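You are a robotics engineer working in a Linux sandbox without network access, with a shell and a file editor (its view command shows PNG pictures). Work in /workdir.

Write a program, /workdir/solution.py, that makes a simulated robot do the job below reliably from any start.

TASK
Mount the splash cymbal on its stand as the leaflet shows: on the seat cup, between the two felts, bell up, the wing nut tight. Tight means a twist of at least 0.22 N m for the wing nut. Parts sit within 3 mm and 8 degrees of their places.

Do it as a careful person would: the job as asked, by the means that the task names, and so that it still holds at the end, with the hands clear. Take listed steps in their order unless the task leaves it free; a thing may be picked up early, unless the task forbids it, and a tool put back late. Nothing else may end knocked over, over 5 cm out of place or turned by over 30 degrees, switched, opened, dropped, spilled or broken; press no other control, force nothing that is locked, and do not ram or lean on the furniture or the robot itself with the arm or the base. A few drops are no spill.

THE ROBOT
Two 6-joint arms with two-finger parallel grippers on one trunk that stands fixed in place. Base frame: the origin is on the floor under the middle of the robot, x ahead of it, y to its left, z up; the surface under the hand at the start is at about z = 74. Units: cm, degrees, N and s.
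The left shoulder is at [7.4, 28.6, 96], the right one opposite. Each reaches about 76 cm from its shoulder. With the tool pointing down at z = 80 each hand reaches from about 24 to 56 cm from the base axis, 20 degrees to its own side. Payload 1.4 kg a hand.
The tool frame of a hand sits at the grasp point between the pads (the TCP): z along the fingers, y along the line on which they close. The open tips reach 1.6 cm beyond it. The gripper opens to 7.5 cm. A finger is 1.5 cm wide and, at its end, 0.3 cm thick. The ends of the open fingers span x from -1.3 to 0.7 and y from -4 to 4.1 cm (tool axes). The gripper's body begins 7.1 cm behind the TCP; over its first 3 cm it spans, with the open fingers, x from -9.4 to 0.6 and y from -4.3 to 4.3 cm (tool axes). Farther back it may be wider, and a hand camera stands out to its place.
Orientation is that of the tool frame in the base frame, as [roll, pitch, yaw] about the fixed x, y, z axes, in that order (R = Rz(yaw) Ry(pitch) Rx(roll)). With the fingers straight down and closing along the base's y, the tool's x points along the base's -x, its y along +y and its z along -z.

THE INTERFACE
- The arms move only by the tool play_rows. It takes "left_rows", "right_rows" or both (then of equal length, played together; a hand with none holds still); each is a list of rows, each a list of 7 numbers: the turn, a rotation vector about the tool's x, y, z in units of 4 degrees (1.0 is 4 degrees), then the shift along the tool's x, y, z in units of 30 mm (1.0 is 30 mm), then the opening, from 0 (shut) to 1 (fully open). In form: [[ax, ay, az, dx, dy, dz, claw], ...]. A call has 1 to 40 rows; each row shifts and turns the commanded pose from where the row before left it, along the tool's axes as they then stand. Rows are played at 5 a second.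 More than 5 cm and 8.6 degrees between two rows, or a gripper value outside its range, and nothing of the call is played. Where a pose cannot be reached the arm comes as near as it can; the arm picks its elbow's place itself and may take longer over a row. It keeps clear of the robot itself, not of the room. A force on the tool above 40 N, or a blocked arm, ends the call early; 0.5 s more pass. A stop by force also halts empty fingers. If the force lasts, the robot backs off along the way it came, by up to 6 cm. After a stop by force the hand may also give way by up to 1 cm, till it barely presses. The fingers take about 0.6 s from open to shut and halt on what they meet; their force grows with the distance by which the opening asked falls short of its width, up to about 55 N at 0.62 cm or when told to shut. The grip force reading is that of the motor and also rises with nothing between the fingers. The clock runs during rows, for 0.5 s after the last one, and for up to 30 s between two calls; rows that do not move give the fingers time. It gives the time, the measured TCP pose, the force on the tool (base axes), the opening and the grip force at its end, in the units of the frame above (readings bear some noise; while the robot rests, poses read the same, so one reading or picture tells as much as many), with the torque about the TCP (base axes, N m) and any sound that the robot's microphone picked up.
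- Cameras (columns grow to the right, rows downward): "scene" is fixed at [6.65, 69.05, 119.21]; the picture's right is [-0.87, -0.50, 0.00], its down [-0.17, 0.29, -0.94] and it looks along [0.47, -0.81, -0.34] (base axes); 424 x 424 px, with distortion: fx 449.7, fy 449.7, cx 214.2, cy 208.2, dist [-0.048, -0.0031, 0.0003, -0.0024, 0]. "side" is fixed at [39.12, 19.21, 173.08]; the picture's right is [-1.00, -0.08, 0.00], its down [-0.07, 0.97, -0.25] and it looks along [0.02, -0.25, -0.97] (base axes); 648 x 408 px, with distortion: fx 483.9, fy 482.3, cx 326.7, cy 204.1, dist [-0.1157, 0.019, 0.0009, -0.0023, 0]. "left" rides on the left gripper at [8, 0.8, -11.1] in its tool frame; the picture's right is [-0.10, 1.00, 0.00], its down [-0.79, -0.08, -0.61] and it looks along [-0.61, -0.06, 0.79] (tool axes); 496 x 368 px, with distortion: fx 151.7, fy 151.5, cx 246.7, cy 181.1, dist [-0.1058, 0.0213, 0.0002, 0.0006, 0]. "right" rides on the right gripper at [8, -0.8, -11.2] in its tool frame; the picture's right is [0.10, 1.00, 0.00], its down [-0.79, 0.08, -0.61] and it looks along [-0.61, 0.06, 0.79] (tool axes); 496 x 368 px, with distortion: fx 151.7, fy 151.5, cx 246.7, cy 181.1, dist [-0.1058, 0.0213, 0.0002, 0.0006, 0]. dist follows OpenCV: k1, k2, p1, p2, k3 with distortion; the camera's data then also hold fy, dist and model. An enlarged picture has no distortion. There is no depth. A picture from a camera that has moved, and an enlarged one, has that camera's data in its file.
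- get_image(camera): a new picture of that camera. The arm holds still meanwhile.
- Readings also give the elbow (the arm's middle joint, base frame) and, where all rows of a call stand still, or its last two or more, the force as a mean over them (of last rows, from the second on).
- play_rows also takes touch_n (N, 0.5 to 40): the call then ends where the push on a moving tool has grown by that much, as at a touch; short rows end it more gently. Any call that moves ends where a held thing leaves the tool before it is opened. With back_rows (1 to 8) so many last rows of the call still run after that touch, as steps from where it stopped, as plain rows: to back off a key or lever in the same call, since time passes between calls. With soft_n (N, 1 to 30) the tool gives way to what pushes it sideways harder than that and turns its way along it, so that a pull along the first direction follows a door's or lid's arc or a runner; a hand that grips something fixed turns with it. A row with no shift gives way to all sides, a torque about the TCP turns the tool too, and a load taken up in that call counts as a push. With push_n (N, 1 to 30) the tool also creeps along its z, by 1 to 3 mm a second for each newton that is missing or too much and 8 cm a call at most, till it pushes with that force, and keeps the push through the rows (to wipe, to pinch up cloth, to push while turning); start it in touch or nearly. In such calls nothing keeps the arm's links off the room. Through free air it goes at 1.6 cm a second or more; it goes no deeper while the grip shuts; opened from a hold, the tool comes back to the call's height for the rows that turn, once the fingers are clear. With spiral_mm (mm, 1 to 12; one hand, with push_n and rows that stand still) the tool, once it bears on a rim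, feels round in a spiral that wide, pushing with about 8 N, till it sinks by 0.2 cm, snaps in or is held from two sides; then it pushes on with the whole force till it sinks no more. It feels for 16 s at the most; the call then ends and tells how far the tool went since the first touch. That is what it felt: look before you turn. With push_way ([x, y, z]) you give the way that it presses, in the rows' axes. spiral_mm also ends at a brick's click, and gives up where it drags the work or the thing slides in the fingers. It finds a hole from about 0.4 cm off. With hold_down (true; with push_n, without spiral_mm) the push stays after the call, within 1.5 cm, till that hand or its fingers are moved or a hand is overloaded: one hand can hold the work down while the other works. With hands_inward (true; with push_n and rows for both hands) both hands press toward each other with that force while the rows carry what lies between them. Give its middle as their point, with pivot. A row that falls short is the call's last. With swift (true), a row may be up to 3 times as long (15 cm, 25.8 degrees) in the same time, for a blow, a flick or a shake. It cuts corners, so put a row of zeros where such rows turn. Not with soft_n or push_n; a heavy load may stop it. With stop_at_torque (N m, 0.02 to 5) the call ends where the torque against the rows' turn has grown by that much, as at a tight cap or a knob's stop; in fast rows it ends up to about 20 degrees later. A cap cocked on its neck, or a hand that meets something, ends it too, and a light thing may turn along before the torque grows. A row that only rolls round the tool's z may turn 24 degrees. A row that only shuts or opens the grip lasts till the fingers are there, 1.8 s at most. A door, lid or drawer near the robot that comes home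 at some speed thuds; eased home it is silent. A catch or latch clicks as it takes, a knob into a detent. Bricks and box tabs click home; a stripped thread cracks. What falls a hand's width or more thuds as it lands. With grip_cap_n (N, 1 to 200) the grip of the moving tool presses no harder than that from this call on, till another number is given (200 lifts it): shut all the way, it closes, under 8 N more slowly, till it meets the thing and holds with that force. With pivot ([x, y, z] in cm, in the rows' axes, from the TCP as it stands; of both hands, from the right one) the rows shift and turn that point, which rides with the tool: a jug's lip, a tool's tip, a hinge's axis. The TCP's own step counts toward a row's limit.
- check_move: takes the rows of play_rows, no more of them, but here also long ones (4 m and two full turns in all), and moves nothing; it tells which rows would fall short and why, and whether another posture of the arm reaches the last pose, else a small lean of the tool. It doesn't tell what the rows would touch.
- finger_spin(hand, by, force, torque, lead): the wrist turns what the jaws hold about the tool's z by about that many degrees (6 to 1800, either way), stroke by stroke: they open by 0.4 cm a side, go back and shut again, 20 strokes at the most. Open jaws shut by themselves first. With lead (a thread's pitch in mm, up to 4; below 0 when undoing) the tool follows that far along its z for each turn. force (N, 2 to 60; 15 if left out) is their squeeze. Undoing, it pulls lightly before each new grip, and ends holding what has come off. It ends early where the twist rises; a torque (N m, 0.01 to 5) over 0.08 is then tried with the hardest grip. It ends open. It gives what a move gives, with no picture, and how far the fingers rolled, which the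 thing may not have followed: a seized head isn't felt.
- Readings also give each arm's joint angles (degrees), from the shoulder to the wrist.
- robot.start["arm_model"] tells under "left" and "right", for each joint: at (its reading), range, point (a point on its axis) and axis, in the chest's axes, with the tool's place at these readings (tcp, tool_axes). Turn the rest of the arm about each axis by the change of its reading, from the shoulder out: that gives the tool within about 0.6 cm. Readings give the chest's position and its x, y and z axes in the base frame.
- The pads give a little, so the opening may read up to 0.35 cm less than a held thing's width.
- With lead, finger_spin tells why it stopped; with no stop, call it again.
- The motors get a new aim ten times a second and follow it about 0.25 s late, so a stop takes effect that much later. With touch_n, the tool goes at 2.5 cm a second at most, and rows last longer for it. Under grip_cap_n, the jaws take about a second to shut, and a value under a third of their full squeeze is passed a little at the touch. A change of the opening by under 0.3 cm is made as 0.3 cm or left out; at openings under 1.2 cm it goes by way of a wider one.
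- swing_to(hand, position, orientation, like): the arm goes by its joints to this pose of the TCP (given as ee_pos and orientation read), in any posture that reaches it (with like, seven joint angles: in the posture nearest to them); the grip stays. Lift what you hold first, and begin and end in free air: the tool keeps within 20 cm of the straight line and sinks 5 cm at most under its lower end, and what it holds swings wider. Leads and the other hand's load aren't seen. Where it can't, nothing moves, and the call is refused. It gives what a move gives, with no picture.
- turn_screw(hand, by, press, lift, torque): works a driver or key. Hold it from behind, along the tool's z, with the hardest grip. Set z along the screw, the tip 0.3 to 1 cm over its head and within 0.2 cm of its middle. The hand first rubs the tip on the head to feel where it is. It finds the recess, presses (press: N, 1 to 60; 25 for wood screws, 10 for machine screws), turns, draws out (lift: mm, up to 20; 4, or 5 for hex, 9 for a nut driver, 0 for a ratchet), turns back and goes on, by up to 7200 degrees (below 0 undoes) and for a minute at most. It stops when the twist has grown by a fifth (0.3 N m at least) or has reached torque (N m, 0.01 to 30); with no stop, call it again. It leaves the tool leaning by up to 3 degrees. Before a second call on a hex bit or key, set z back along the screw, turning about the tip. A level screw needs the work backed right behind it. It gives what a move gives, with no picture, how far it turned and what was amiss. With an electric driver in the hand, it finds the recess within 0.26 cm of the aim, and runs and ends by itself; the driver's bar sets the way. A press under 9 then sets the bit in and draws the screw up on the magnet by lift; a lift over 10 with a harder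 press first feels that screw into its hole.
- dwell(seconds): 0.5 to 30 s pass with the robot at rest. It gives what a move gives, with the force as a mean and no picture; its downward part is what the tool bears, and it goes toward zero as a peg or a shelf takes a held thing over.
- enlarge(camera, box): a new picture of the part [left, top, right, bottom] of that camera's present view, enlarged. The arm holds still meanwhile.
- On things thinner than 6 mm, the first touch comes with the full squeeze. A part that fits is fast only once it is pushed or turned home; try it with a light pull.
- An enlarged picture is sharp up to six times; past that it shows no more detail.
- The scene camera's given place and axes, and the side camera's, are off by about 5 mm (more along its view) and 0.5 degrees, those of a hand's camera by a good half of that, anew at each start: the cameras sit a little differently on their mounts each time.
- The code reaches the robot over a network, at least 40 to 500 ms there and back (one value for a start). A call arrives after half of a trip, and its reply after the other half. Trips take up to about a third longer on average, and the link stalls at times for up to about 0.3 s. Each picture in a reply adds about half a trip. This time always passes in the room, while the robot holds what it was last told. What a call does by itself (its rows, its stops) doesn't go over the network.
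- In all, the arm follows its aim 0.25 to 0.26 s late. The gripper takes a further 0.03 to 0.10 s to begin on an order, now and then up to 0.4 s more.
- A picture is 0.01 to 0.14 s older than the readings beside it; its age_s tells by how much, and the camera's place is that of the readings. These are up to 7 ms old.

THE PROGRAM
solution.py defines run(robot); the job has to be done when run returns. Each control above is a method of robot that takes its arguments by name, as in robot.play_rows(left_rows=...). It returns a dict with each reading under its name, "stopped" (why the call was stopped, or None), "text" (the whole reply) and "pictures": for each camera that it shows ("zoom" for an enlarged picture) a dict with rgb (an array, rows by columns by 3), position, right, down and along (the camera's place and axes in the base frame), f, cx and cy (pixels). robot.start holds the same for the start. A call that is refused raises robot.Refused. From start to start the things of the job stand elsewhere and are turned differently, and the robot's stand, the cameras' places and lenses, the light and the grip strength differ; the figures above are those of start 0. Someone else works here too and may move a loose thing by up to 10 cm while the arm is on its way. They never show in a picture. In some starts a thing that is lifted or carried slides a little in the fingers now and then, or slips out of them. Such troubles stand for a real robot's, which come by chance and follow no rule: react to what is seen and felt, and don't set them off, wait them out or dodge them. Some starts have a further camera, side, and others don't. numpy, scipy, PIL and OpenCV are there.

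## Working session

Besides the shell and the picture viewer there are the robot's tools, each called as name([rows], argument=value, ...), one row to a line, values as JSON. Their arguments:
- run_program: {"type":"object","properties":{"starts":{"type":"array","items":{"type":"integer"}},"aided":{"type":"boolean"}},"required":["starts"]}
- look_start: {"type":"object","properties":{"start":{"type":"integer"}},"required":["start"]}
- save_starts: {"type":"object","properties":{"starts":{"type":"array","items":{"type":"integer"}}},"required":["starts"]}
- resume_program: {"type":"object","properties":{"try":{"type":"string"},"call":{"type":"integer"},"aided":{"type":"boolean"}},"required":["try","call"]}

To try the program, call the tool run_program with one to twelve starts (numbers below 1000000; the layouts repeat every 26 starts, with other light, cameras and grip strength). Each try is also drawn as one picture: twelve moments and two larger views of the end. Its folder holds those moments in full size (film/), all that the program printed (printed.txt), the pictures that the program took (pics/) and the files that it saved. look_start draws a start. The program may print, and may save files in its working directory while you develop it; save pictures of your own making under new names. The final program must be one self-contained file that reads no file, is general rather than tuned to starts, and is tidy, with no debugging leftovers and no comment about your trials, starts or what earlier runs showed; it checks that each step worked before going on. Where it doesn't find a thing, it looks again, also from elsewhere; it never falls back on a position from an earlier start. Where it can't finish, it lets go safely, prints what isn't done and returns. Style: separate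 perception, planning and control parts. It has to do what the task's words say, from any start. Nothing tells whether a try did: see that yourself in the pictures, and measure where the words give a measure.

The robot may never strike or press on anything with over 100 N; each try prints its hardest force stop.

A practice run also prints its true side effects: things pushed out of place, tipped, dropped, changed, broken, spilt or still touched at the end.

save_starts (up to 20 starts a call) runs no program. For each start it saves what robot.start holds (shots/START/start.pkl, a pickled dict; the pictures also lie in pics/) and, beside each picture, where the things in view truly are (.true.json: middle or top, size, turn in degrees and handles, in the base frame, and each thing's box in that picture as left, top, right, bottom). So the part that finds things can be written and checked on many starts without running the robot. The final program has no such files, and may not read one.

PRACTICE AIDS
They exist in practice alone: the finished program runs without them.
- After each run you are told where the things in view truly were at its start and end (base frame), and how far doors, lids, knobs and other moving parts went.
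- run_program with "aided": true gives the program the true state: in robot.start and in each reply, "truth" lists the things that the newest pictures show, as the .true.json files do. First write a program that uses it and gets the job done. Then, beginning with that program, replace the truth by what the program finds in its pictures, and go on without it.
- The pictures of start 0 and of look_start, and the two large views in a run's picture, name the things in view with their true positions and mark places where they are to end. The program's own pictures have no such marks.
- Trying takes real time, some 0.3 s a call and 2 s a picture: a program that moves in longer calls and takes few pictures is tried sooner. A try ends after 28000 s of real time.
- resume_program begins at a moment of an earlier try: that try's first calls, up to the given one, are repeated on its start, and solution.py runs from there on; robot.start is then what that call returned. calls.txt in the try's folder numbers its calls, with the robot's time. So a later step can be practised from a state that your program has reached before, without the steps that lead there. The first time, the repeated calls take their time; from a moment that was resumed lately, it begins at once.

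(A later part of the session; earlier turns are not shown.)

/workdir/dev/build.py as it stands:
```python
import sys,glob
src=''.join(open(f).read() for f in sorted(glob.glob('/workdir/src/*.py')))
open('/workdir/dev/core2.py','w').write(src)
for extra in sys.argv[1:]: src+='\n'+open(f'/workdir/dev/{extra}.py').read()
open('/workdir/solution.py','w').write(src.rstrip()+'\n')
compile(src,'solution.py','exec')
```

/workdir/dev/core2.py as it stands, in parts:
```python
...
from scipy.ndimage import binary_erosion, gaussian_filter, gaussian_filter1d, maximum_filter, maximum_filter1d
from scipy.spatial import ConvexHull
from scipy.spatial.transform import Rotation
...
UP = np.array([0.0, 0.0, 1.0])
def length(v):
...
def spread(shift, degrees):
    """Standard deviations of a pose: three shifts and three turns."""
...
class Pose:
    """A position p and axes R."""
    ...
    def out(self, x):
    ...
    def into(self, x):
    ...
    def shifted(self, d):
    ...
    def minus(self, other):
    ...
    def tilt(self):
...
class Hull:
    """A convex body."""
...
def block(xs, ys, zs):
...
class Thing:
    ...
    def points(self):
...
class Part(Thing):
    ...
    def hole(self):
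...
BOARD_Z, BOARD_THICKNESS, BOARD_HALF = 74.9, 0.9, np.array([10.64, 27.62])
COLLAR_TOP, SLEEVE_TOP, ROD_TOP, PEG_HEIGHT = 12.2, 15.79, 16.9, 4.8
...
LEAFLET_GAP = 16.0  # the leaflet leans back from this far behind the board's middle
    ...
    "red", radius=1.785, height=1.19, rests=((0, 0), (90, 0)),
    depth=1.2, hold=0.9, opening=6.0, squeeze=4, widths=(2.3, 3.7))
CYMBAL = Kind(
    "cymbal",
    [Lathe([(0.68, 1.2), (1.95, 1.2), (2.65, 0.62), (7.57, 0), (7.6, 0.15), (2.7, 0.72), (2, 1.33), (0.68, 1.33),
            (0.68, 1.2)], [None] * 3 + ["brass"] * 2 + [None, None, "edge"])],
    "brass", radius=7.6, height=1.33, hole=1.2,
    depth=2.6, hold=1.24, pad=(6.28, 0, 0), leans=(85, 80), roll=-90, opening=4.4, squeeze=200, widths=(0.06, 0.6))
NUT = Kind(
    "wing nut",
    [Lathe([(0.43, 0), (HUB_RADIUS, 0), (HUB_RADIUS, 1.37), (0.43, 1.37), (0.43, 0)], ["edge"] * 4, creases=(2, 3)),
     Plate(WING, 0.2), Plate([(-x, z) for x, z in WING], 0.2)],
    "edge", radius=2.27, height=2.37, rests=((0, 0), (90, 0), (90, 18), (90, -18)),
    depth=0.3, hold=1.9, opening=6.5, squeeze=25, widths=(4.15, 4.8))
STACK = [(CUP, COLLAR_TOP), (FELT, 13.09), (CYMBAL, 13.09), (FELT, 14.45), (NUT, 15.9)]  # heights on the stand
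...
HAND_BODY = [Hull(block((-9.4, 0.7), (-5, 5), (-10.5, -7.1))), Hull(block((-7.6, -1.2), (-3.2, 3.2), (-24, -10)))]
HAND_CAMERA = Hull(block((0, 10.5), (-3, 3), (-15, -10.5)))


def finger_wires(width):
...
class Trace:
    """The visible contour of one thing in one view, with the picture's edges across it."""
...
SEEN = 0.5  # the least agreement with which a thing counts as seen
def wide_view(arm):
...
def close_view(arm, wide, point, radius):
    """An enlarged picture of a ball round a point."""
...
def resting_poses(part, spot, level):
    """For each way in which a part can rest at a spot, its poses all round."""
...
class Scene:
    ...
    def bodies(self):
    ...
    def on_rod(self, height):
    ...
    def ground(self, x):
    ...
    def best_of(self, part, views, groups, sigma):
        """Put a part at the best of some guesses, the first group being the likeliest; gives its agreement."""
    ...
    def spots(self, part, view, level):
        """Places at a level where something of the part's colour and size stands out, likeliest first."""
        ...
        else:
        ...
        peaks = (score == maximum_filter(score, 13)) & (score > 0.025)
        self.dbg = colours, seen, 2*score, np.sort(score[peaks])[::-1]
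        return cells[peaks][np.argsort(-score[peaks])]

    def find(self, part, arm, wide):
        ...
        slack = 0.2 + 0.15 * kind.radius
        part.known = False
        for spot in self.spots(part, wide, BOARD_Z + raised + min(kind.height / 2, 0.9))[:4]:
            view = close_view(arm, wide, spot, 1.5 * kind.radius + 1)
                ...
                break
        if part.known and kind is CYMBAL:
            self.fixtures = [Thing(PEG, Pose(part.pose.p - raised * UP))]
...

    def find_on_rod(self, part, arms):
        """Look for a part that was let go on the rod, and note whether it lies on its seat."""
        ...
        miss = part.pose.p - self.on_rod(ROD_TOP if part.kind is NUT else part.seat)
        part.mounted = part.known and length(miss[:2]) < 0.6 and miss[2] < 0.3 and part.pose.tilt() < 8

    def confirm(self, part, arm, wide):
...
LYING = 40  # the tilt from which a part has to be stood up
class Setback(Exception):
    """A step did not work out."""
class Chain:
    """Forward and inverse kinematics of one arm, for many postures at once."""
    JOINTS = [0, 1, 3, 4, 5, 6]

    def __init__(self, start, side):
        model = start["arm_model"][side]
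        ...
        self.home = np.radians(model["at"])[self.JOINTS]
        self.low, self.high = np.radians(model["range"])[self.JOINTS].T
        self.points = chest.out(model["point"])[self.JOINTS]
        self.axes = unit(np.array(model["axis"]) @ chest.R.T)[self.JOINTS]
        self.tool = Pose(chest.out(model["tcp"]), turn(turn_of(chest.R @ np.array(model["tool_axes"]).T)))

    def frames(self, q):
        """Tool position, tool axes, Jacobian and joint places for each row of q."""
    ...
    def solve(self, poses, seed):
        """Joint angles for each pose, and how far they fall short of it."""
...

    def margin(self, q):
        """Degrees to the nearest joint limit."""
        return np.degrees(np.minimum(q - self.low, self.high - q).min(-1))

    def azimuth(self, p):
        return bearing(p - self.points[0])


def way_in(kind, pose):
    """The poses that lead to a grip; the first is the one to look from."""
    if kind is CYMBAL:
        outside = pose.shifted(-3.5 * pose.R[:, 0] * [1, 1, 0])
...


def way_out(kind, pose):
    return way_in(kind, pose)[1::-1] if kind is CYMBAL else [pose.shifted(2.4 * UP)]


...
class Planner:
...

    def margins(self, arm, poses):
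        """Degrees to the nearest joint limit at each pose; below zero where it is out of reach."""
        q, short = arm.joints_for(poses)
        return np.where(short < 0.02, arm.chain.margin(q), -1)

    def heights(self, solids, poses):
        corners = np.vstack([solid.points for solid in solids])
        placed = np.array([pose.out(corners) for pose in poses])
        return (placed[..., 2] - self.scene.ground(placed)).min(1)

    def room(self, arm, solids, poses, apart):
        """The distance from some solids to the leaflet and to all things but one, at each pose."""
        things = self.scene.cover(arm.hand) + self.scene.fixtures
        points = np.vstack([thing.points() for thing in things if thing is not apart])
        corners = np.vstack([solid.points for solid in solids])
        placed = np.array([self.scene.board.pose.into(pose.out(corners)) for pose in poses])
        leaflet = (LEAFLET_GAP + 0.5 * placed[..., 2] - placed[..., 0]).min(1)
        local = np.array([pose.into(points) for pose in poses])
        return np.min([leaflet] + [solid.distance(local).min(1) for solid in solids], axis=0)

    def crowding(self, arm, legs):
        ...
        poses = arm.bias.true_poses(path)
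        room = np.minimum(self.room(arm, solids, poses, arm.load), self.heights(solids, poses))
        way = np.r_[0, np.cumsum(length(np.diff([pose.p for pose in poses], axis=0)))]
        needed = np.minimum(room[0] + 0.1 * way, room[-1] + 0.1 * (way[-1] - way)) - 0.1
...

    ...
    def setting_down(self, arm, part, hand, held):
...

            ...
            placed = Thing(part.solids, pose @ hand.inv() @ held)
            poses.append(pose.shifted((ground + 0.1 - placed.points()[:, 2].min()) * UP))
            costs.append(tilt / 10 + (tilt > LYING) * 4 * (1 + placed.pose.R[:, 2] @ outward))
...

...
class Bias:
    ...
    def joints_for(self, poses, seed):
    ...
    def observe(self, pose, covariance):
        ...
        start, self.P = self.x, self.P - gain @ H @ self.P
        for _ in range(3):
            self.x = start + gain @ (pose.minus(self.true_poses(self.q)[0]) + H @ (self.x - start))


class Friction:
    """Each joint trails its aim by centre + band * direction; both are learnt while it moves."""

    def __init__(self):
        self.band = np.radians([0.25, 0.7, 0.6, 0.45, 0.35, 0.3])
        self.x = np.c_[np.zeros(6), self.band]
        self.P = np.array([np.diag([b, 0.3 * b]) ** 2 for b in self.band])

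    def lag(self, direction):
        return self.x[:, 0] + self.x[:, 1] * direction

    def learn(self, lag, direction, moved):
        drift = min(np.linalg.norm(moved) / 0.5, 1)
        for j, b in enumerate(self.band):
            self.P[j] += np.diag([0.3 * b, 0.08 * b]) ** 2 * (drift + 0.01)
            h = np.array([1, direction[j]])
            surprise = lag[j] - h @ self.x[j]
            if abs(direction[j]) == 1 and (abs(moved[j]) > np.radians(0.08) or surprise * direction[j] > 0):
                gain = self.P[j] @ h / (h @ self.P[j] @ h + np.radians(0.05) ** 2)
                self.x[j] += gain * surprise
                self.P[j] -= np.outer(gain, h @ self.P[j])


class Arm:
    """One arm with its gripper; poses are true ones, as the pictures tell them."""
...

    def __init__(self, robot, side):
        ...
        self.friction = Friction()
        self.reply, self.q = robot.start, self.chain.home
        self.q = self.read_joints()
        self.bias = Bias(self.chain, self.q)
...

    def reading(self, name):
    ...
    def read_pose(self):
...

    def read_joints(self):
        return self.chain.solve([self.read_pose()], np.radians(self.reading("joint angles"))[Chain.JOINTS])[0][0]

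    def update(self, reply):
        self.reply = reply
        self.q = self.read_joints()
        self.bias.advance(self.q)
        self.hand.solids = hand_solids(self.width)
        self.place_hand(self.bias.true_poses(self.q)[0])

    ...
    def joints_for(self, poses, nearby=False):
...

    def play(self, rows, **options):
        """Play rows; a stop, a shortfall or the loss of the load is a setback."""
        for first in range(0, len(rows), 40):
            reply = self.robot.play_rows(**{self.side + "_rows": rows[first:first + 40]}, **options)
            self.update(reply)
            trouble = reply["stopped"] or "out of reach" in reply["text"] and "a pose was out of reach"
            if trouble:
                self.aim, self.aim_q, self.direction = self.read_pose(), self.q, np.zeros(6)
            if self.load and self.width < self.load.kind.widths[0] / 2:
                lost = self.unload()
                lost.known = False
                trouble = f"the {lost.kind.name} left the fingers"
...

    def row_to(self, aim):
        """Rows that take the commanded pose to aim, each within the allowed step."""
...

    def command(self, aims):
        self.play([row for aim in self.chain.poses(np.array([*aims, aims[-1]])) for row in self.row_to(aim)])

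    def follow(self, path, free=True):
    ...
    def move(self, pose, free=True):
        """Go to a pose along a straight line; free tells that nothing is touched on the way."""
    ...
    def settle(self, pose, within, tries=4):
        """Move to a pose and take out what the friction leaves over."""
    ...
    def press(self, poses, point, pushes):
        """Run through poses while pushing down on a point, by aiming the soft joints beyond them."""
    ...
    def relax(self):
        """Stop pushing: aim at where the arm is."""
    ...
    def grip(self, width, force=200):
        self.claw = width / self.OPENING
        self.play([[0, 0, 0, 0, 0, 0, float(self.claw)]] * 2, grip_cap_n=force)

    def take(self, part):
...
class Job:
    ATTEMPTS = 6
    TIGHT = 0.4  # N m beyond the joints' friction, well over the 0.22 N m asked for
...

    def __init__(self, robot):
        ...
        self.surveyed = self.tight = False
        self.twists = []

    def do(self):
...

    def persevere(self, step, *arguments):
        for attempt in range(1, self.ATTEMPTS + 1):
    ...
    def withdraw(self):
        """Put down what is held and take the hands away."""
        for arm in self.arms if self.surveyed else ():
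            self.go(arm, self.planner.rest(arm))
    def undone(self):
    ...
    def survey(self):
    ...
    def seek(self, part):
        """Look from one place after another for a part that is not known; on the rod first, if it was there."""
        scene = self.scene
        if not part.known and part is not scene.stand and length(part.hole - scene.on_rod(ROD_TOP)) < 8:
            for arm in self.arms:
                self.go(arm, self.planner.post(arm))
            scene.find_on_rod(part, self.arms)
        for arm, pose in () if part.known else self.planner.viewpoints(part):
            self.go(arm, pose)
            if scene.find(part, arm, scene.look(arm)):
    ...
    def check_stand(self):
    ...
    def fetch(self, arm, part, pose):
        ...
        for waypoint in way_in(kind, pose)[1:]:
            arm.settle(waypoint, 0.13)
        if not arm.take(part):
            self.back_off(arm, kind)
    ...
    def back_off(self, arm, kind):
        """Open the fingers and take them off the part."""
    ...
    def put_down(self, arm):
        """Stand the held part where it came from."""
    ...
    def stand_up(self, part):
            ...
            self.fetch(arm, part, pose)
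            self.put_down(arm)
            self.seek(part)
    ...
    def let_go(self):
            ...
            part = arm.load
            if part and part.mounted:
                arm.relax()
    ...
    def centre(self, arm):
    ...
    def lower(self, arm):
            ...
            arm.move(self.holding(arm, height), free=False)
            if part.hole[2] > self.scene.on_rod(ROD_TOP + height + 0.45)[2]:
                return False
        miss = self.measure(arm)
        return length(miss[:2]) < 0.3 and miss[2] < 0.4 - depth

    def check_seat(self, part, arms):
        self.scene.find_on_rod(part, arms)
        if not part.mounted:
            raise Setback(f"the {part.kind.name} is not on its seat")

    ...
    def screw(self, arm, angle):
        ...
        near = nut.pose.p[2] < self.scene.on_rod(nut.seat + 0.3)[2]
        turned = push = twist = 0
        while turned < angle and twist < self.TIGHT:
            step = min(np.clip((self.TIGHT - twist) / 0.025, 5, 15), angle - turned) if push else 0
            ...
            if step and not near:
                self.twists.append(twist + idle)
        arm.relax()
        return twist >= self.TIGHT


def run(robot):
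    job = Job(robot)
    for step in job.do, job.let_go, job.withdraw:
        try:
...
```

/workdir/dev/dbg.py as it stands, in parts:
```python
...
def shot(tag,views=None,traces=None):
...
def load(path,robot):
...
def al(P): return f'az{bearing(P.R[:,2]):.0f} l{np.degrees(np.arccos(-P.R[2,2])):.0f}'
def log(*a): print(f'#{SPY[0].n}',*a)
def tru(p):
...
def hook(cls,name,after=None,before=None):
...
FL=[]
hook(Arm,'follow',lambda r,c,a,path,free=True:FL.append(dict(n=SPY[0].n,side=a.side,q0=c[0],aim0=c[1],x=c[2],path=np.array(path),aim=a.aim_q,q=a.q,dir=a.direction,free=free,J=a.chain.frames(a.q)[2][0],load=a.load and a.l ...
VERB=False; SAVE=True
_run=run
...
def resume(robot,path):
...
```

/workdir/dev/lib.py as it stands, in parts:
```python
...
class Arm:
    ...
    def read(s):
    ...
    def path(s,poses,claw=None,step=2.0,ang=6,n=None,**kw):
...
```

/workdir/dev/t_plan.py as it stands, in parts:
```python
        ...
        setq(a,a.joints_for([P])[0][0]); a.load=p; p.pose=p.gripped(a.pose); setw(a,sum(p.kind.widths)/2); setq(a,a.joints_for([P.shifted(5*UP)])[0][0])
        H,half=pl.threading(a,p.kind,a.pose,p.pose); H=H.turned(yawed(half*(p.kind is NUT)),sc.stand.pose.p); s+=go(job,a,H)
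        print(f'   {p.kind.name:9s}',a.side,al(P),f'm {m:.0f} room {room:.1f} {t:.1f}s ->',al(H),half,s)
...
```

View /workdir/pics/m.png

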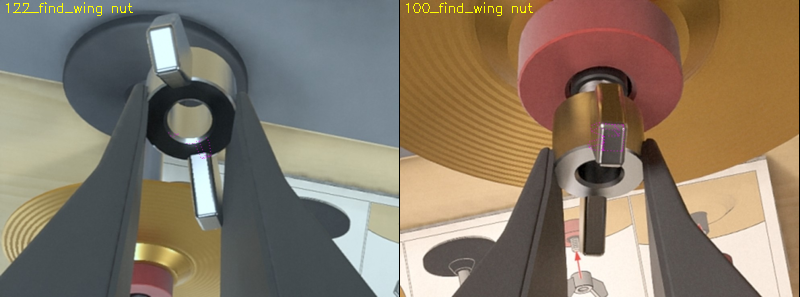

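```bash
cd /workdir; cat > dev/ed.py <<'E'
import glob
def sub(tag,old,new,count=1):
    f,=glob.glob(f'/workdir/src/{tag}_*.py'); s=open(f).read()
    assert s.count(old)==count,(tag,s.count(old),old[:80]); open(f,'w').write(s.replace(old,new))
def between(tag,a,b,new):
    f,=glob.glob(f'/workdir/src/{tag}_*.py'); s=open(f).read()
    assert s.count(a)==1,(tag,s.count(a),a); i=s.index(a); j=s.index(b,i+len(a)) if b else len(s); open(f,'w').write(s[:i]+new+s[j:])
E
python3 - <<'E'
import sys; sys.path.insert(0,'dev')
from ed import *
sub('a','from scipy.spatial import ConvexHull','from scipy.spatial import ConvexHull, KDTree')
sub('b','depth=0.3, hold=1.9,','depth=0.3, hold=1.55,')
sub('b','depth=1.2, hold=0.9,','depth=1.6, hold=0.9,')
sub('b','HAND_CAMERA = Hull(block((0, 10.5), (-3, 3), (-15, -10.5)))\n','HAND_CAMERA = Hull(block((0, 10.5), (-3, 3), (-15, -10.5)))\nLINK_RADIUS = 4.5\n')
sub('d','        self.dbg = colours, seen, 2*score, np.sort(score[peaks])[::-1]\n','')
between('d','        part.known = False\n        for spot in','        if part.known and kind is CYMBAL','''        part.known, best = False, (0, part.pose)
        for spot in self.spots(part, wide, BOARD_Z + raised + min(kind.height / 2, 0.9))[:4]:
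            view = close_view(arm, wide, spot, 1.5 * kind.radius + 1)
            poses = resting_poses(part, spot, self.ground(spot) + raised)
            score = self.best_of(part, [view], poses, spread([slack, slack, 0.03], [1, 1, 7]))
            if score > max(best[0], SEEN):
                best = score, part.pose
            if score > SEEN + 0.15:
                break
        part.known, part.pose = best[0] > 0, best[1]
        if part.known:
            part.origin = part.pose.p
''')
sub('d','''        part.mounted = part.known and length(miss[:2]) < 0.6 and miss[2] < 0.3 and part.pose.tilt() < 8
''','''        leeway = 2 if part.kind is NUT else 1  # a nut on its thread must never be lifted
        part.mounted = part.known and max(length(miss[:2]) / 0.6, miss[2] / 0.3, part.pose.tilt() / 8) < leeway
''')
# planning
sub('e','''        self.low, self.high = np.radians(model["range"])[self.JOINTS].T
''','''        self.low, self.high = np.radians(model["range"])[self.JOINTS].T
        self.low[2] = np.radians(self.STRETCHED)
''')
sub('e','''    JOINTS = [0, 1, 3, 4, 5, 6]
''','''    JOINTS = [0, 1, 3, 4, 5, 6]
    STRETCHED = 23  # the elbow's angle at which the arm is all but straight
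''')
between('e','    def margin(self, q):','\n\ndef way_in','''    def margin(self, q):
        """Degrees to the nearest joint limit; those of a stretched elbow gain little and count less."""
        return np.degrees(np.minimum((q - self.low) / [1, 1, 3, 1, 1, 1], self.high - q).min(-1))

    def links(self, q):
        """Points along the forearm and the wrist."""
        joints = self.frames(q)[3]
        return np.hstack([np.linspace(joints[:, i], joints[:, i + 1], n, axis=1) for i, n in ((2, 9), (3, 4), (4, 3))])
''')
sub('e','else [pose.shifted(2.4 * UP)]','else [pose.shifted(0.8 * UP - 2.2 * pose.R[:, 2])]')
between('e','    def margins(self, arm, poses):','    def heights(','''    def margins(self, arm, poses):
        """Degrees to the nearest joint limit at each pose; below zero where the arm cannot take it."""
        q, short = arm.joints_for(poses)
        return np.where((short < 0.02) & (self.link_room(arm, q) > 0.3), arm.chain.margin(q), -1)

    def link_room(self, arm, q):
        """The distance from the forearm and the wrist to the things and the table, in each posture."""
        links = arm.chain.links(q)
        things = [self.scene.board, *self.scene.bodies(), *self.scene.fixtures]
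        near = KDTree(np.vstack([thing.points() for thing in things if thing is not arm.load])).query(links)[0]
        return np.min([near, links[..., 2] - BOARD_Z, self.before_leaflet(links)], axis=(0, 2)) - LINK_RADIUS

    def before_leaflet(self, x):
        x = self.scene.board.pose.into(x)
        return LEAFLET_GAP + 0.5 * x[..., 2] - x[..., 0]

''')
sub('e','''        placed = np.array([self.scene.board.pose.into(pose.out(corners)) for pose in poses])
        leaflet = (LEAFLET_GAP + 0.5 * placed[..., 2] - placed[..., 0]).min(1)
''','''        leaflet = self.before_leaflet(np.array([pose.out(corners) for pose in poses])).min(1)
''')
sub('e','''        room = np.minimum(self.room(arm, solids, poses, arm.load), self.heights(solids, poses))
''','''        room = np.min([self.room(arm, solids, poses, arm.load), self.heights(solids, poses),
                       self.link_room(arm, path)], axis=0)
''')
sub('e','(ground + 0.1 - placed.points()','(ground - placed.points()')
# arm
between('f','class Friction:','class Arm:','''class Friction:
    """Each joint trails its aim by centre + BAND * direction; the centre is learnt while it moves."""
    BAND = np.radians([0.14, 0.85, 0.44, 0.35, 0.32, 0.35])

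    def __init__(self):
        self.centre, self.doubt = np.zeros(6), np.full(6, 5.0)

    def lag(self, direction):
        return self.centre + self.BAND * direction

    def learn(self, lag, direction, moved):
        surprise = lag - self.lag(direction)
        sliding = (direction != 0) & ((abs(moved) > np.radians(0.08)) | (surprise * direction > 0))
        self.doubt += 5 * min(length(moved), 0.5) + 0.05
        gain = sliding * self.doubt / (self.doubt + 1)
        self.centre += gain * surprise
        self.doubt *= 1 - gain


''')
sub('f','''        self.reply, self.q = robot.start, self.chain.home
''','''        self.reply = robot.start
''')
between('f','    def read_joints(self):','    def update(','''    def read_joints(self):
        """The joints' readings, refined by that of the pose."""
        q = np.radians(self.reading("joint angles"))[Chain.JOINTS]
        p, R, jacobian, _ = (column[0] for column in self.chain.frames(q))
        weight = np.radians(0.03) / spread(0.012, 0.04)
        J = jacobian * weight[:, None]
        return q + np.linalg.solve(J.T @ J + np.eye(6), J.T @ (weight * self.read_pose().minus(Pose(p, R))))

''')
between('f','    def play(self, rows','    def row_to(','''    def play(self, rows, **options):
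        """Play rows; tells what cut them short, if anything did."""
        for first in range(0, len(rows), 40):
            reply = self.robot.play_rows(**{self.side + "_rows": rows[first:first + 40]}, **options)
            self.update(reply)
            if trouble := reply["stopped"] or "out of reach" in reply["text"] and "a pose was out of reach":
                self.aim, self.aim_q, self.direction = self.read_pose(), self.q, np.zeros(6)
                return trouble
        return ""

''')
sub('f','''        self.play([row for aim in self.chain.poses(np.array([*aims, aims[-1]])) for row in self.row_to(aim)])
''','''        """Run through joint aims; a stop, a shortfall or the loss of the load is a setback."""
        trouble = self.play([row for aim in self.chain.poses(np.array([*aims, aims[-1]])) for row in self.row_to(aim)])
        part = self.load
        if part and part.known and ("left the tool" in trouble or self.width < min(part.kind.widths[0] / 2, 0.3)):
            part.known, trouble = False, f"the {part.kind.name} left the fingers"
        if trouble:
            raise Setback(trouble)
''')
sub('f','''        self.play([[0, 0, 0, 0, 0, 0, float(self.claw)]] * 2, grip_cap_n=force)
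''','''        for _ in range(3):
            if not self.play([[0, 0, 0, 0, 0, 0, float(self.claw)]] * 2, grip_cap_n=force):
                break
''')
# job
sub('g','ATTEMPTS = 6','ATTEMPTS = 9')
sub('g','''        """Put down what is held and take the hands away."""
''','')
sub('g','''        if not part.known and part is not scene.stand and length(part.hole - scene.on_rod(ROD_TOP)) < 8:
''','''        if not part.known and part is not scene.stand:
''')
sub('g','''        """Look from one place after another for a part that is not known; on the rod first, if it was there."""''','''        """Look from one place after another for a part that is not known; on the rod first."""''')
sub('g','''            scene.find_on_rod(part, self.arms)
        for arm, pose in ()''','''            scene.find_on_rod(part, self.arms)
            self.check_stand()
        for arm, pose in ()''')
sub('g','''            arm.settle(waypoint, 0.13)
''','''            arm.settle(waypoint, 0.15)
        if kind is NUT and part.pose.tilt() > LYING:  # one of its wing tips lies on the board
            arm.press([pose] * 4, part.hold, np.linspace(0, self.LIGHT, 4))
''')
between('g','            if part and part.mounted:','                self.put_down(arm)','''            if part and (part.mounted or not part.known):
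                arm.relax()
                self.back_off(arm, part.kind)
            elif part:
                lift = self.scene.on_rod(ROD_TOP + 1.5)[2] - part.hole[2]
                if lift > 0 and length((part.hole - self.scene.stand.pose.p)[:2]) < 2:
                    arm.move(arm.pose.shifted(lift * UP), free=False)
''')
sub('g','height + 0.45)[2]','height + 0.8)[2]')
sub('g','miss[2] < 0.4 - depth','miss[2] < 0.7 - depth')
sub('g','''        self.scene.find_on_rod(part, arms)
        if not part.mounted:''','''        self.scene.find_on_rod(part, arms)
        self.check_stand()
        if not part.mounted:''')
sub('g','''        turned = push = twist = 0
        while turned < angle and twist < self.TIGHT:''','''        turned = push = twist = 0
        while turned < angle and twist < self.TIGHT and self.strained < 30:''')
sub('g','''                self.twists.append(twist + idle)
        arm.relax()
        return twist >= self.TIGHT''','''                self.twists.append(twist + idle)
            self.strained += step * (near and twist > 0.75 * self.TIGHT)
        arm.relax()
        return twist >= self.TIGHT or self.strained >= 30''')
sub('g','''        self.twists = []
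''','''        self.twists = []  # readings while the nut runs free
        self.strained = 0  # degrees turned against nearly the full twist
''')
sub('g','''    def persevere(self''','''    def leave(self):
        self.persevere(self.withdraw)

    def persevere(self''')
sub('g','for step in job.do, job.let_go, job.withdraw:','for step in job.do, job.leave:')
s=open('dev/dbg.py').read().replace("a.friction.x.copy()","a.friction.centre.copy()"); open('dev/dbg.py','w').write(s)
E
python3 dev/build.py dbg; time python3 dev/t_plan.py 0 1 2 3 4 5 6 7 8 9 10 11 12 2>&1 | cut -c1-150 | grep -v "felt"
```

```text
start 0 [45.  -3.  74.9] [array([26.8, 22.4]), array([25.3, 22.4])] 6
   seat cup  right az 20 lean 32 m 36 room 2.6 0.9s -> az 35 lean 32 70.0 [1 c0.0 0.1s][1 c0.0 0.1s][2 c0.0 0.3s]
   cymbal    left az -60 lean 85 m 14 room 4.0 0.3s -> az -71 lean 85 35.0 [1 c0.0 0.1s][1 c0.0 0.1s][2 c0.0 0.2s]
   FAIL wing nut the right arm does not reach its goal
   strokes right [33, np.float64(-10.0), np.float64(90.0)] [1 c0.0 0.1s] [2 c0.0 0.2s]
start 1 [50.  -3.  74.9] [array([22.4, 22.4]), array([20.9, 22.4])] 6
   seat cup  right az 20 lean 32 m 32 room 2.6 0.9s -> az 32 lean 32 52.5 [1 c0.0 0.1s][1 c0.0 0.1s][2 c0.0 0.2s]
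   cymbal    left az -60 lean 85 m 23 room 4.0 0.3s -> az -38 lean 85 57.5 [1 c0.0 0.1s][1 c0.0 0.1s][3 c0.0 0.4s]
   FAIL wing nut the right arm does not reach its goal
   strokes right [33, np.float64(-15.0), np.float64(85.0)] [1 c0.0 0.1s] [2 c0.0 0.2s]
start 2 [50.   2.  74.9] [array([21.2, 22.4]), array([22.2, 22.4])] 6
   seat cup  right az 30 lean 32 m 31 room 3.1 1.0s -> az 38 lean 32 32.5 [1 c0.0 0.1s][1 c0.0 0.1s][2 c0.0 0.2s]
   cymbal    left az -50 lean 85 m 17 room 4.1 0.3s -> az -61 lean 85 35.0 [1 c0.0 0.1s][1 c0.0 0.1s][2 c0.0 0.2s]
   FAIL wing nut the right arm does not reach its goal
   strokes left [33, np.float64(-77.5), np.float64(22.5)] [1 c0.0 0.1s] [2 c0.0 0.1s]
start 3 [45.   2.  74.9] [array([25.6, 22.4]), array([26.6, 22.4])] 6
   seat cup  right az 30 lean 32 m 34 room 3.7 1.0s -> az 40 lean 32 60.0 [1 c0.0 0.1s][1 c0.0 0.1s][2 c0.0 0.2s]
   cymbal    left az -60 lean 85 m 15 room 4.0 0.3s -> az -71 lean 85 30.0 [1 c0.0 0.1s][1 c0.0 0.1s][2 c0.0 0.1s]
   FAIL wing nut the right arm does not reach its goal
   strokes left [33, np.float64(-80.0), np.float64(20.0)] [1 c0.0 0.1s] [2 c0.0 0.1s]
start 4 [45.   7.  74.9] [array([23.8, 22.4]), array([27.2, 22.4])] 6
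   seat cup  right az 30 lean 32 m 34 room 1.8 1.0s -> az 42 lean 32 37.5 [1 c0.0 0.1s][1 c0.0 0.1s][2 c0.0 0.2s]
   cymbal    left az -50 lean 85 m 16 room 4.1 0.3s -> az -71 lean 85 25.0 [1 c0.0 0.1s][1 c0.0 0.1s][2 c0.0 0.2s]
   FAIL wing nut the right arm does not reach its goal
   strokes left [33, np.float64(-75.0), np.float64(25.0)] [1 c0.0 0.1s] [2 c0.0 0.1s]
start 5 [40.   7.  74.9] [array([27.5, 22.4]), array([30.9, 22.4])] 6
   seat cup  right az 40 lean 32 m 36 room 3.8 1.1s -> az 48 lean 32 62.5 [1 c0.0 0.1s][1 c0.0 0.1s][2 c0.0 0.3s]
   cymbal    left az -50 lean 80 m 16 room 4.1 0.3s -> az -71 lean 80 30.0 [1 c0.0 0.1s][1 c0.0 0.1s][2 c0.0 0.2s]
   FAIL wing nut the right arm does not reach its goal
   strokes left [33, np.float64(-77.5), np.float64(22.5)] [1 c0.0 0.1s] [2 c0.0 0.1s]
start 6 [40.   7.  74.9] [array([27.5, 22.4]), array([30.9, 22.4])] 6
   seat cup  right az 40 lean 32 m 35 room 4.1 1.0s -> az 48 lean 32 62.5 [1 c0.0 0.1s][1 c0.0 0.1s][2 c0.0 0.2s]
   cymbal    left az -50 lean 80 m 16 room 4.1 0.3s -> az -71 lean 80 30.0 [1 c0.0 0.1s][1 c0.0 0.1s][2 c0.0 0.2s]
   FAIL wing nut the right arm does not reach its goal
   strokes left [33, np.float64(-77.5), np.float64(22.5)] [1 c0.0 0.1s] [2 c0.0 0.1s]
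start 7 [45.   7.  74.9] [array([23.8, 22.4]), array([27.2, 22.4])] 6
   seat cup  right az 30 lean 32 m 32 room 3.2 1.0s -> az 42 lean 32 37.5 [1 c0.0 0.1s][1 c0.0 0.1s][2 c0.0 0.2s]
   cymbal    left az -50 lean 85 m 16 room 4.1 0.3s -> az -71 lean 85 25.0 [1 c0.0 0.1s][1 c0.0 0.1s][2 c0.0 0.2s]
   FAIL wing nut the right arm does not reach its goal
   strokes left [33, np.float64(-75.0), np.float64(25.0)] [1 c0.0 0.1s] [2 c0.0 0.1s]
start 8 [45.   2.  74.9] [array([25.6, 22.4]), array([26.6, 22.4])] 6
   seat cup  right az 30 lean 32 m 34 room 4.0 1.0s -> az 40 lean 32 60.0 [1 c0.0 0.1s][1 c0.0 0.1s][2 c0.0 0.2s]
   cymbal    left az -60 lean 85 m 15 room 4.0 0.3s -> az -71 lean 85 30.0 [1 c0.0 0.0s][1 c0.0 0.1s][2 c0.0 0.1s]
   FAIL wing nut the right arm does not reach its goal
   strokes left [33, np.float64(-80.0), np.float64(20.0)] [1 c0.0 0.1s] [2 c0.0 0.1s]
start 9 [50.   2.  74.9] [array([21.1, 22.4]), array([22.2, 22.4])] 6
   seat cup  right az 30 lean 32 m 31 room 3.1 0.8s -> az 38 lean 32 32.5 [1 c0.0 0.0s][1 c0.0 0.1s][2 c0.0 0.2s]
   cymbal    left az -50 lean 85 m 17 room 4.1 0.3s -> az -61 lean 85 35.0 [1 c0.0 0.1s][1 c0.0 0.1s][2 c0.0 0.2s]
   FAIL wing nut the right arm does not reach its goal
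   strokes left [33, np.float64(-77.5), np.float64(22.5)] [1 c0.0 0.1s] [2 c0.0 0.1s]
start 10 [45.  -3.  74.9] [array([26.8, 22.4]), array([25.3, 22.4])] 6
   seat cup  right az 20 lean 32 m 36 room 2.3 0.8s -> az 35 lean 32 70.0 [1 c0.0 0.0s][1 c0.0 0.1s][2 c0.0 0.2s]
   cymbal    left az -60 lean 85 m 14 room 4.0 0.3s -> az -71 lean 85 35.0 [1 c0.0 0.0s][1 c0.0 0.1s][2 c0.0 0.1s]
   FAIL wing nut the right arm does not reach its goal
   strokes right [33, np.float64(-10.0), np.float64(90.0)] [1 c0.0 0.1s] [3 c0.0 0.2s]
start 11 [50.  -8.  74.9] [array([22.9, 22.4]), array([18.7, 22.4])] 6
   seat cup  right az 20 lean 32 m 34 room 3.7 0.7s -> az 25 lean 32 65.0 [1 c0.0 0.1s][1 c0.0 0.1s][2 c0.0 0.2s]
   cymbal    left az -60 lean 85 m 20 room 4.0 0.3s -> az -36 lean 85 55.0 [1 c0.0 0.0s][1 c0.0 0.1s][3 c0.0 0.4s]
   FAIL wing nut the right arm does not reach its goal
   strokes right [33, np.float64(-20.0), np.float64(80.0)] [1 c0.0 0.1s] [2 c0.0 0.1s]
start 12 [45.   7.  74.9] [array([23.8, 22.5]), array([27.2, 22.5])] 6
   seat cup  right az 40 lean 32 m 32 room 3.9 1.0s -> az 43 lean 32 37.5 [1 c0.0 0.0s][1 c0.0 0.1s][2 c0.0 0.2s]
   cymbal    left az -50 lean 85 m 16 room 4.1 0.3s -> az -71 lean 85 25.0 [1 c0.0 0.1s][1 c0.0 0.1s][2 c0.0 0.2s]
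   FAIL wing nut the right arm does not reach its goal
   strokes left [33, np.float64(-75.0), np.float64(25.0)] [1 c0.0 0.1s] [2 c0.0 0.1s]
real	1m10.098s
user	1m10.011s
sys	0m0.185s
```

```bash
cd /workdir; sed -i 's/ H=H.turned(yawed(half\*(p.kind is NUT)),sc.stand.pose.p);//' dev/t_plan.py; python3 dev/t_plan.py 0 1 2 3 4 5 7 9 11 12 2>&1 | cut -c1-150 | grep  "wing\|FAIL"
cat > dev/x_res.py <<'E'
def run(robot):
    job=resume(robot,STATE)
    for a in job.arms:
        if not hasattr(a.friction,'centre'): a.friction=Friction(); a.chain.low[2]=np.radians(Chain.STRETCHED)
    job.__dict__.setdefault('strained',0)
    job.survey=lambda:None
    for step in job.do, job.leave:
        try: step()
        except Setback as e: print('Stopped',e)
    print(job.undone()); log('end')
E
cat > dev/res.sh <<'E'
#!/bin/bash
# res.sh RUN_START CALL [extras]
f=$(ls /workdir/runs/$1/state_$2_*.pkl | head -1); echo "STATE='$f'" > /workdir/dev/x_state.py; shift; shift; python3 /workdir/dev/build.py dbg x_state x_res "$@"; echo $f
E
chmod +x dev/res.sh; dev/res.sh 021_start8 218
```

```text
   wing nut  right az 25 lean 32 m 36 room 5.0 0.3s -> az 83 lean 32 72.5 [0 c0.0 0.0s][2 c0.0 0.1s][2 c0.0 0.2s]
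   wing nut  right az 25 lean 39 m 37 room 5.4 0.3s -> az 83 lean 39 62.5 [0 c0.0 0.0s][3 c0.0 0.2s][2 c0.0 0.2s]
   wing nut  right az 25 lean 45 m 37 room 6.2 0.3s -> az 88 lean 45 57.5 [0 c0.0 0.0s][3 c0.0 0.3s][2 c0.0 0.2s]
   wing nut  right az 25 lean 32 m 38 room 5.0 0.3s -> az 88 lean 32 62.5 [0 c0.0 0.0s][3 c0.0 0.1s][2 c0.0 0.2s]
   wing nut  right az 25 lean 45 m 29 room 6.1 0.3s -> az 95 lean 45 60.0 [0 c0.0 0.0s][2 c0.0 0.2s][2 c0.0 0.2s]
   wing nut  right az 25 lean 32 m 32 room 5.2 0.5s -> az 97 lean 32 62.5 [0 c0.0 0.0s][3 c0.0 0.2s][2 c0.0 0.2s]
   wing nut  right az 25 lean 45 m 29 room 6.1 0.3s -> az 95 lean 45 60.0 [0 c0.0 0.0s][2 c0.0 0.2s][2 c0.0 0.2s]
   wing nut  right az 25 lean 45 m 37 room 6.2 0.3s -> az 88 lean 45 57.5 [0 c0.0 0.0s][3 c0.0 0.3s][2 c0.0 0.2s]
   wing nut  right az 25 lean 32 m 34 room 5.0 0.3s -> az 78 lean 32 67.5 [0 c0.0 0.0s][3 c0.0 0.2s][2 c0.0 0.2s]
   wing nut  right az 61 lean 45 m 36 room 8.9 0.3s -> az 94 lean 45 57.5 [0 c0.0 0.0s][3 c0.0 0.2s][3 c0.0 0.2s]
/workdir/runs/021_start8/state_218_fasten4.pkl
```

resume_program(try="021_start8", call=218, aided=true)

```text
start 8: the program crashed; ended at 228 s after 0 calls; force stops 0; side effects: none; picture: runs/024_start8/film.png
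truly, at the start (base frame, cm): seat cup middle [41.3, -10.6, 76.7], turned 149.0 degrees; cymbal felt middle [50.0, -10.5, 75.5], turned -90.0 degrees; splash cymbal middle [45.0, 20.0, 80.4], turned -90.0 degrees; cymbal felt middle [49.0, -19.0, 75.5], turned -90.0 degrees; wing nut middle [40.9, -21.1, 75.8], turned -122.0 degrees; cymbal stand middle [45.0, 2.0, 83.3], turned -90.0 degrees; grey parts board middle [45.0, 2.0, 77.8], turned -90.0 degrees
truly, at the end (base frame, cm): seat cup middle [45.0, 2.0, 88.9], turned -151.0 degrees; cymbal felt middle [45.0, 2.0, 88.6], turned -91.0 degrees; splash cymbal middle [44.9, 2.0, 88.7], turned -101.0 degrees; cymbal felt middle [44.9, 2.0, 90.0], turned -96.0 degrees; wing nut middle [40.7, -21.4, 75.8], turned -122.0 degrees; cymbal stand middle [45.0, 2.0, 83.3], turned -90.0 degrees; grey parts board middle [45.0, 2.0, 77.8], turned -90.0 degrees; leaflet middle [79.4, -2.7, 87.3], turned -100.0 degrees
Traceback (most recent call last):
  File "solution.py", line 1715, in run
    try: step()
         ~~~~^^
  File "solution.py", line 1316, in do
    self.persevere(self.survey)
    ~~~~~~~~~~~~~~^^^^^^^^^^^^^
  File "solution.py", line 1666, in g
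    c=before(*a,**k) if before else None
      ~~~~~~^^^^^^^^
  File "solution.py", line 1695, in _step
    if SAVE: save(j,SPY[0],step.__name__+(str(j.scene.parts.index(a[0])) if a else ''))
             ~~~~^^^^^^^^^^^^^^^^^^^^^^^^^^^^^^^^^^^^^^^^^^^^^^^^^^^^^^^^^^^^^^^^^^^^^^
  File "solution.py", line 1650, in save
    Pk(open(f'state_{spy.n}_{tag}.pkl','wb')).dump(obj); print('saved',spy.n,tag)
    ~~~~~~~~~~~~~~~~~~~~~~~~~~~~~~~~~~~~~~~~~~~~~~^^^^^
AttributeError: Can't get local object 'run.<locals>.<lambda>'
```

```bash
cd /workdir; python3 - <<'E'
s=open('dev/x_res.py').read().replace("job.survey=lambda:None","def survey(j): pass\n    Job.survey=survey"); open('dev/x_res.py','w').write(s)
s=open('dev/dbg.py').read()
s=s.replace("VERB=False;","""def peek(a,tag,x=None):
    w=wide_view(a); p=a.load; v=close_view(a,w,a.pose.out([0,0,1]),3.6); shot(tag,[v],[Trace(v,p,[a.hand])] if p else [])
def _lifted(r,c,j,a,p,P):
    if p.pose.tilt()>LYING: peek(a,'lifted'); log('lifted',a.width,tru(p))
hook(Job,'fetch',_lifted)
def _bo(j,a,k):
    if a.load and a.load.known and a.pose.p[2]<80: peek(a,'down'); log('down',al(a.pose),a.width,a.load.middle,f't{a.load.pose.tilt():.0f}',tru(a.load),a.reading('wrist_force'))
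hook(Job,'back_off',None,_bo)
VERB=False;""")
open('dev/dbg.py','w').write(s)
E
dev/res.sh 021_start8 218
```

```text
/workdir/runs/021_start8/state_218_fasten4.pkl
```

resume_program(try="021_start8", call=218, aided=true)

```text
start 8: the program ran to its end; ended at 886 s after 451 calls; force stops 0; side effects: none; picture: runs/025_start8/film.png
truly, at the start (base frame, cm): seat cup middle [41.3, -10.6, 76.7], turned 149.0 degrees; cymbal felt middle [50.0, -10.5, 75.5], turned -90.0 degrees; splash cymbal middle [45.0, 20.0, 80.4], turned -90.0 degrees; cymbal felt middle [49.0, -19.0, 75.5], turned -90.0 degrees; wing nut middle [40.9, -21.1, 75.8], turned -122.0 degrees; cymbal stand middle [45.0, 2.0, 83.3], turned -90.0 degrees; grey parts board middle [45.0, 2.0, 77.8], turned -90.0 degrees
truly, at the end (base frame, cm): splash cymbal middle [45.2, 1.7, 88.7], turned -102.0 degrees; cymbal felt middle [45.2, 1.8, 90.0], turned -97.0 degrees; wing nut middle [45.2, 1.9, 91.9], turned 147.0 degrees; address label middle [41.3, 69.0, 81.5], turned -90.0 degrees; label feeder middle [45.6, 69.0, 77.7], turned -90.0 degrees; cymbal stand middle [45.2, 1.9, 83.3], turned -91.0 degrees
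1, 1.9, 92.1] y-173.0 t0
#542 screw l False az7 l33 -> az-82 l33 w 1.78 T [0.01 0.07 0.07 0.09 0.06 0.02 0.05] Fz 12.7 lat 3.0 [45.1, 1.9, 83.3] yaw-91.0 tilt0
#546 gauge wing nut True 0.84 rod 0.90 hole [ 0.06  0.04 -0.85] t1.5 y-81 d [0.06 0.03 0.15] | truth [45.1, 1.9, 92.1] y98.0 t0
#558 screw l False az10 l33 -> az-81 l32 w 4.48 T [0.07 0.07 0.03 0.05 0.09 0.02 0.08 0.07] Fz 13.7 lat 4.4 [45.1, 1.9, 83.3] yaw-91.0 tilt0
#562 gauge wing nut True 0.76 rod 0.88 hole [ 0.11  0.05 -0.91] t1.1 y-172 d [0.11 0.06 0.06] | truth [45.1, 1.9, 92.1] y7.0 t0
#573 screw l False az8 l33 -> az-82 l32 w 1.78 T [0.04 0.05 0.07 0.06 0.09 0.06 0.02 0.01] Fz 11.8 lat 4.8 [45.1, 1.9, 83.3] yaw-91.0 tilt0
#577 gauge wing nut True 0.77 rod 0.85 hole [ 0.04  0.04 -0.9 ] t1.4 y99 d [0.04 0.03 0.07] | truth [45.1, 1.9, 92.1] y-83.0 t0
#588 screw l False az10 l33 -> az-81 l32 w 4.44 T [ 0.03  0.05  0.06  0.03  0.04  0.07  0.06 -0.02] Fz 12.7 lat 3.8 [45.1, 1.9, 83.3] yaw-91.0 tilt0
#592 gauge wing nut True 0.75 rod 0.88 hole [ 0.1   0.05 -0.96] t1.4 y6 d [0.11 0.05 0.01] | truth [45.1, 1.9, 92.0] y-174.0 t0
#602 screw l False az7 l33 -> az-81 l33 w 1.78 T [0.01 0.07 0.03 0.04 0.02 0.03 0.01] Fz 12.8 lat 2.9 [45.1, 1.9, 83.3] yaw-91.0 tilt0
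#606 gauge wing nut True 0.81 rod 0.85 hole [ 0.03  0.03 -0.96] t1.4 y-80 d [0.04 0.03 0.04] | truth [45.1, 1.9, 92.0] y99.0 t0
#617 screw l False az10 l33 -> az-82 l32 w 4.44 T [-0.01  0.02  0.11  0.1   0.04  0.06  0.01  0.08] Fz 12.1 lat 3.4 [45.1, 1.9, 83.3] yaw-91.0 tilt0
#621 gauge wing nut True 0.78 rod 0.85 hole [ 0.09  0.04 -1.02] t1.6 y-174 d [ 0.1   0.04 -0.02] | truth [45.1, 1.9, 92.0] y7.0 t0
#631 screw l False az7 l33 -> az-82 l33 w 1.78 T [-0.02  0.04  0.09  0.04  0.03  0.04  0.03] Fz 13.0 lat 2.7 [45.1, 1.9, 83.3] yaw-91.0 tilt0
#635 gauge wing nut True 0.84 rod 0.93 hole [ 0.06  0.06 -1.03] t1.4 y99 d [ 0.05  0.05 -0.03] | truth [45.1, 1.9, 91.9] y-82.0 t0
#646 screw l False az10 l33 -> az-81 l32 w 4.48 T [0.03 0.01 0.1  0.02 0.04 0.04 0.05 0.01] Fz 13.3 lat 3.7 [45.1, 1.9, 83.3] yaw-91.0 tilt0
#650 gauge wing nut True 0.77 rod 0.85 hole [ 0.12  0.05 -1.1 ] t1.2 y8 d [ 0.11  0.04 -0.1 ] | truth [45.1, 1.9, 91.9] y-173.0 t0
#661 screw l True az9 l33 -> az-58 l33 w 1.66 T [-0.01  0.11  0.22  0.09  0.27  0.34  0.39  0.45] Fz 14.0 lat 2.7 [45.2, 1.9, 83.3] yaw-91.0 tilt0
#666 gauge wing nut True 0.77 rod 0.90 hole [ 0.04 -0.1  -1.15] t1.5 y-33 d [ 0.   -0.1  -0.15] | truth [45.2, 1.9, 91.9] y147.0 t0
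saved 666 withdraw
[]
#669 end
```

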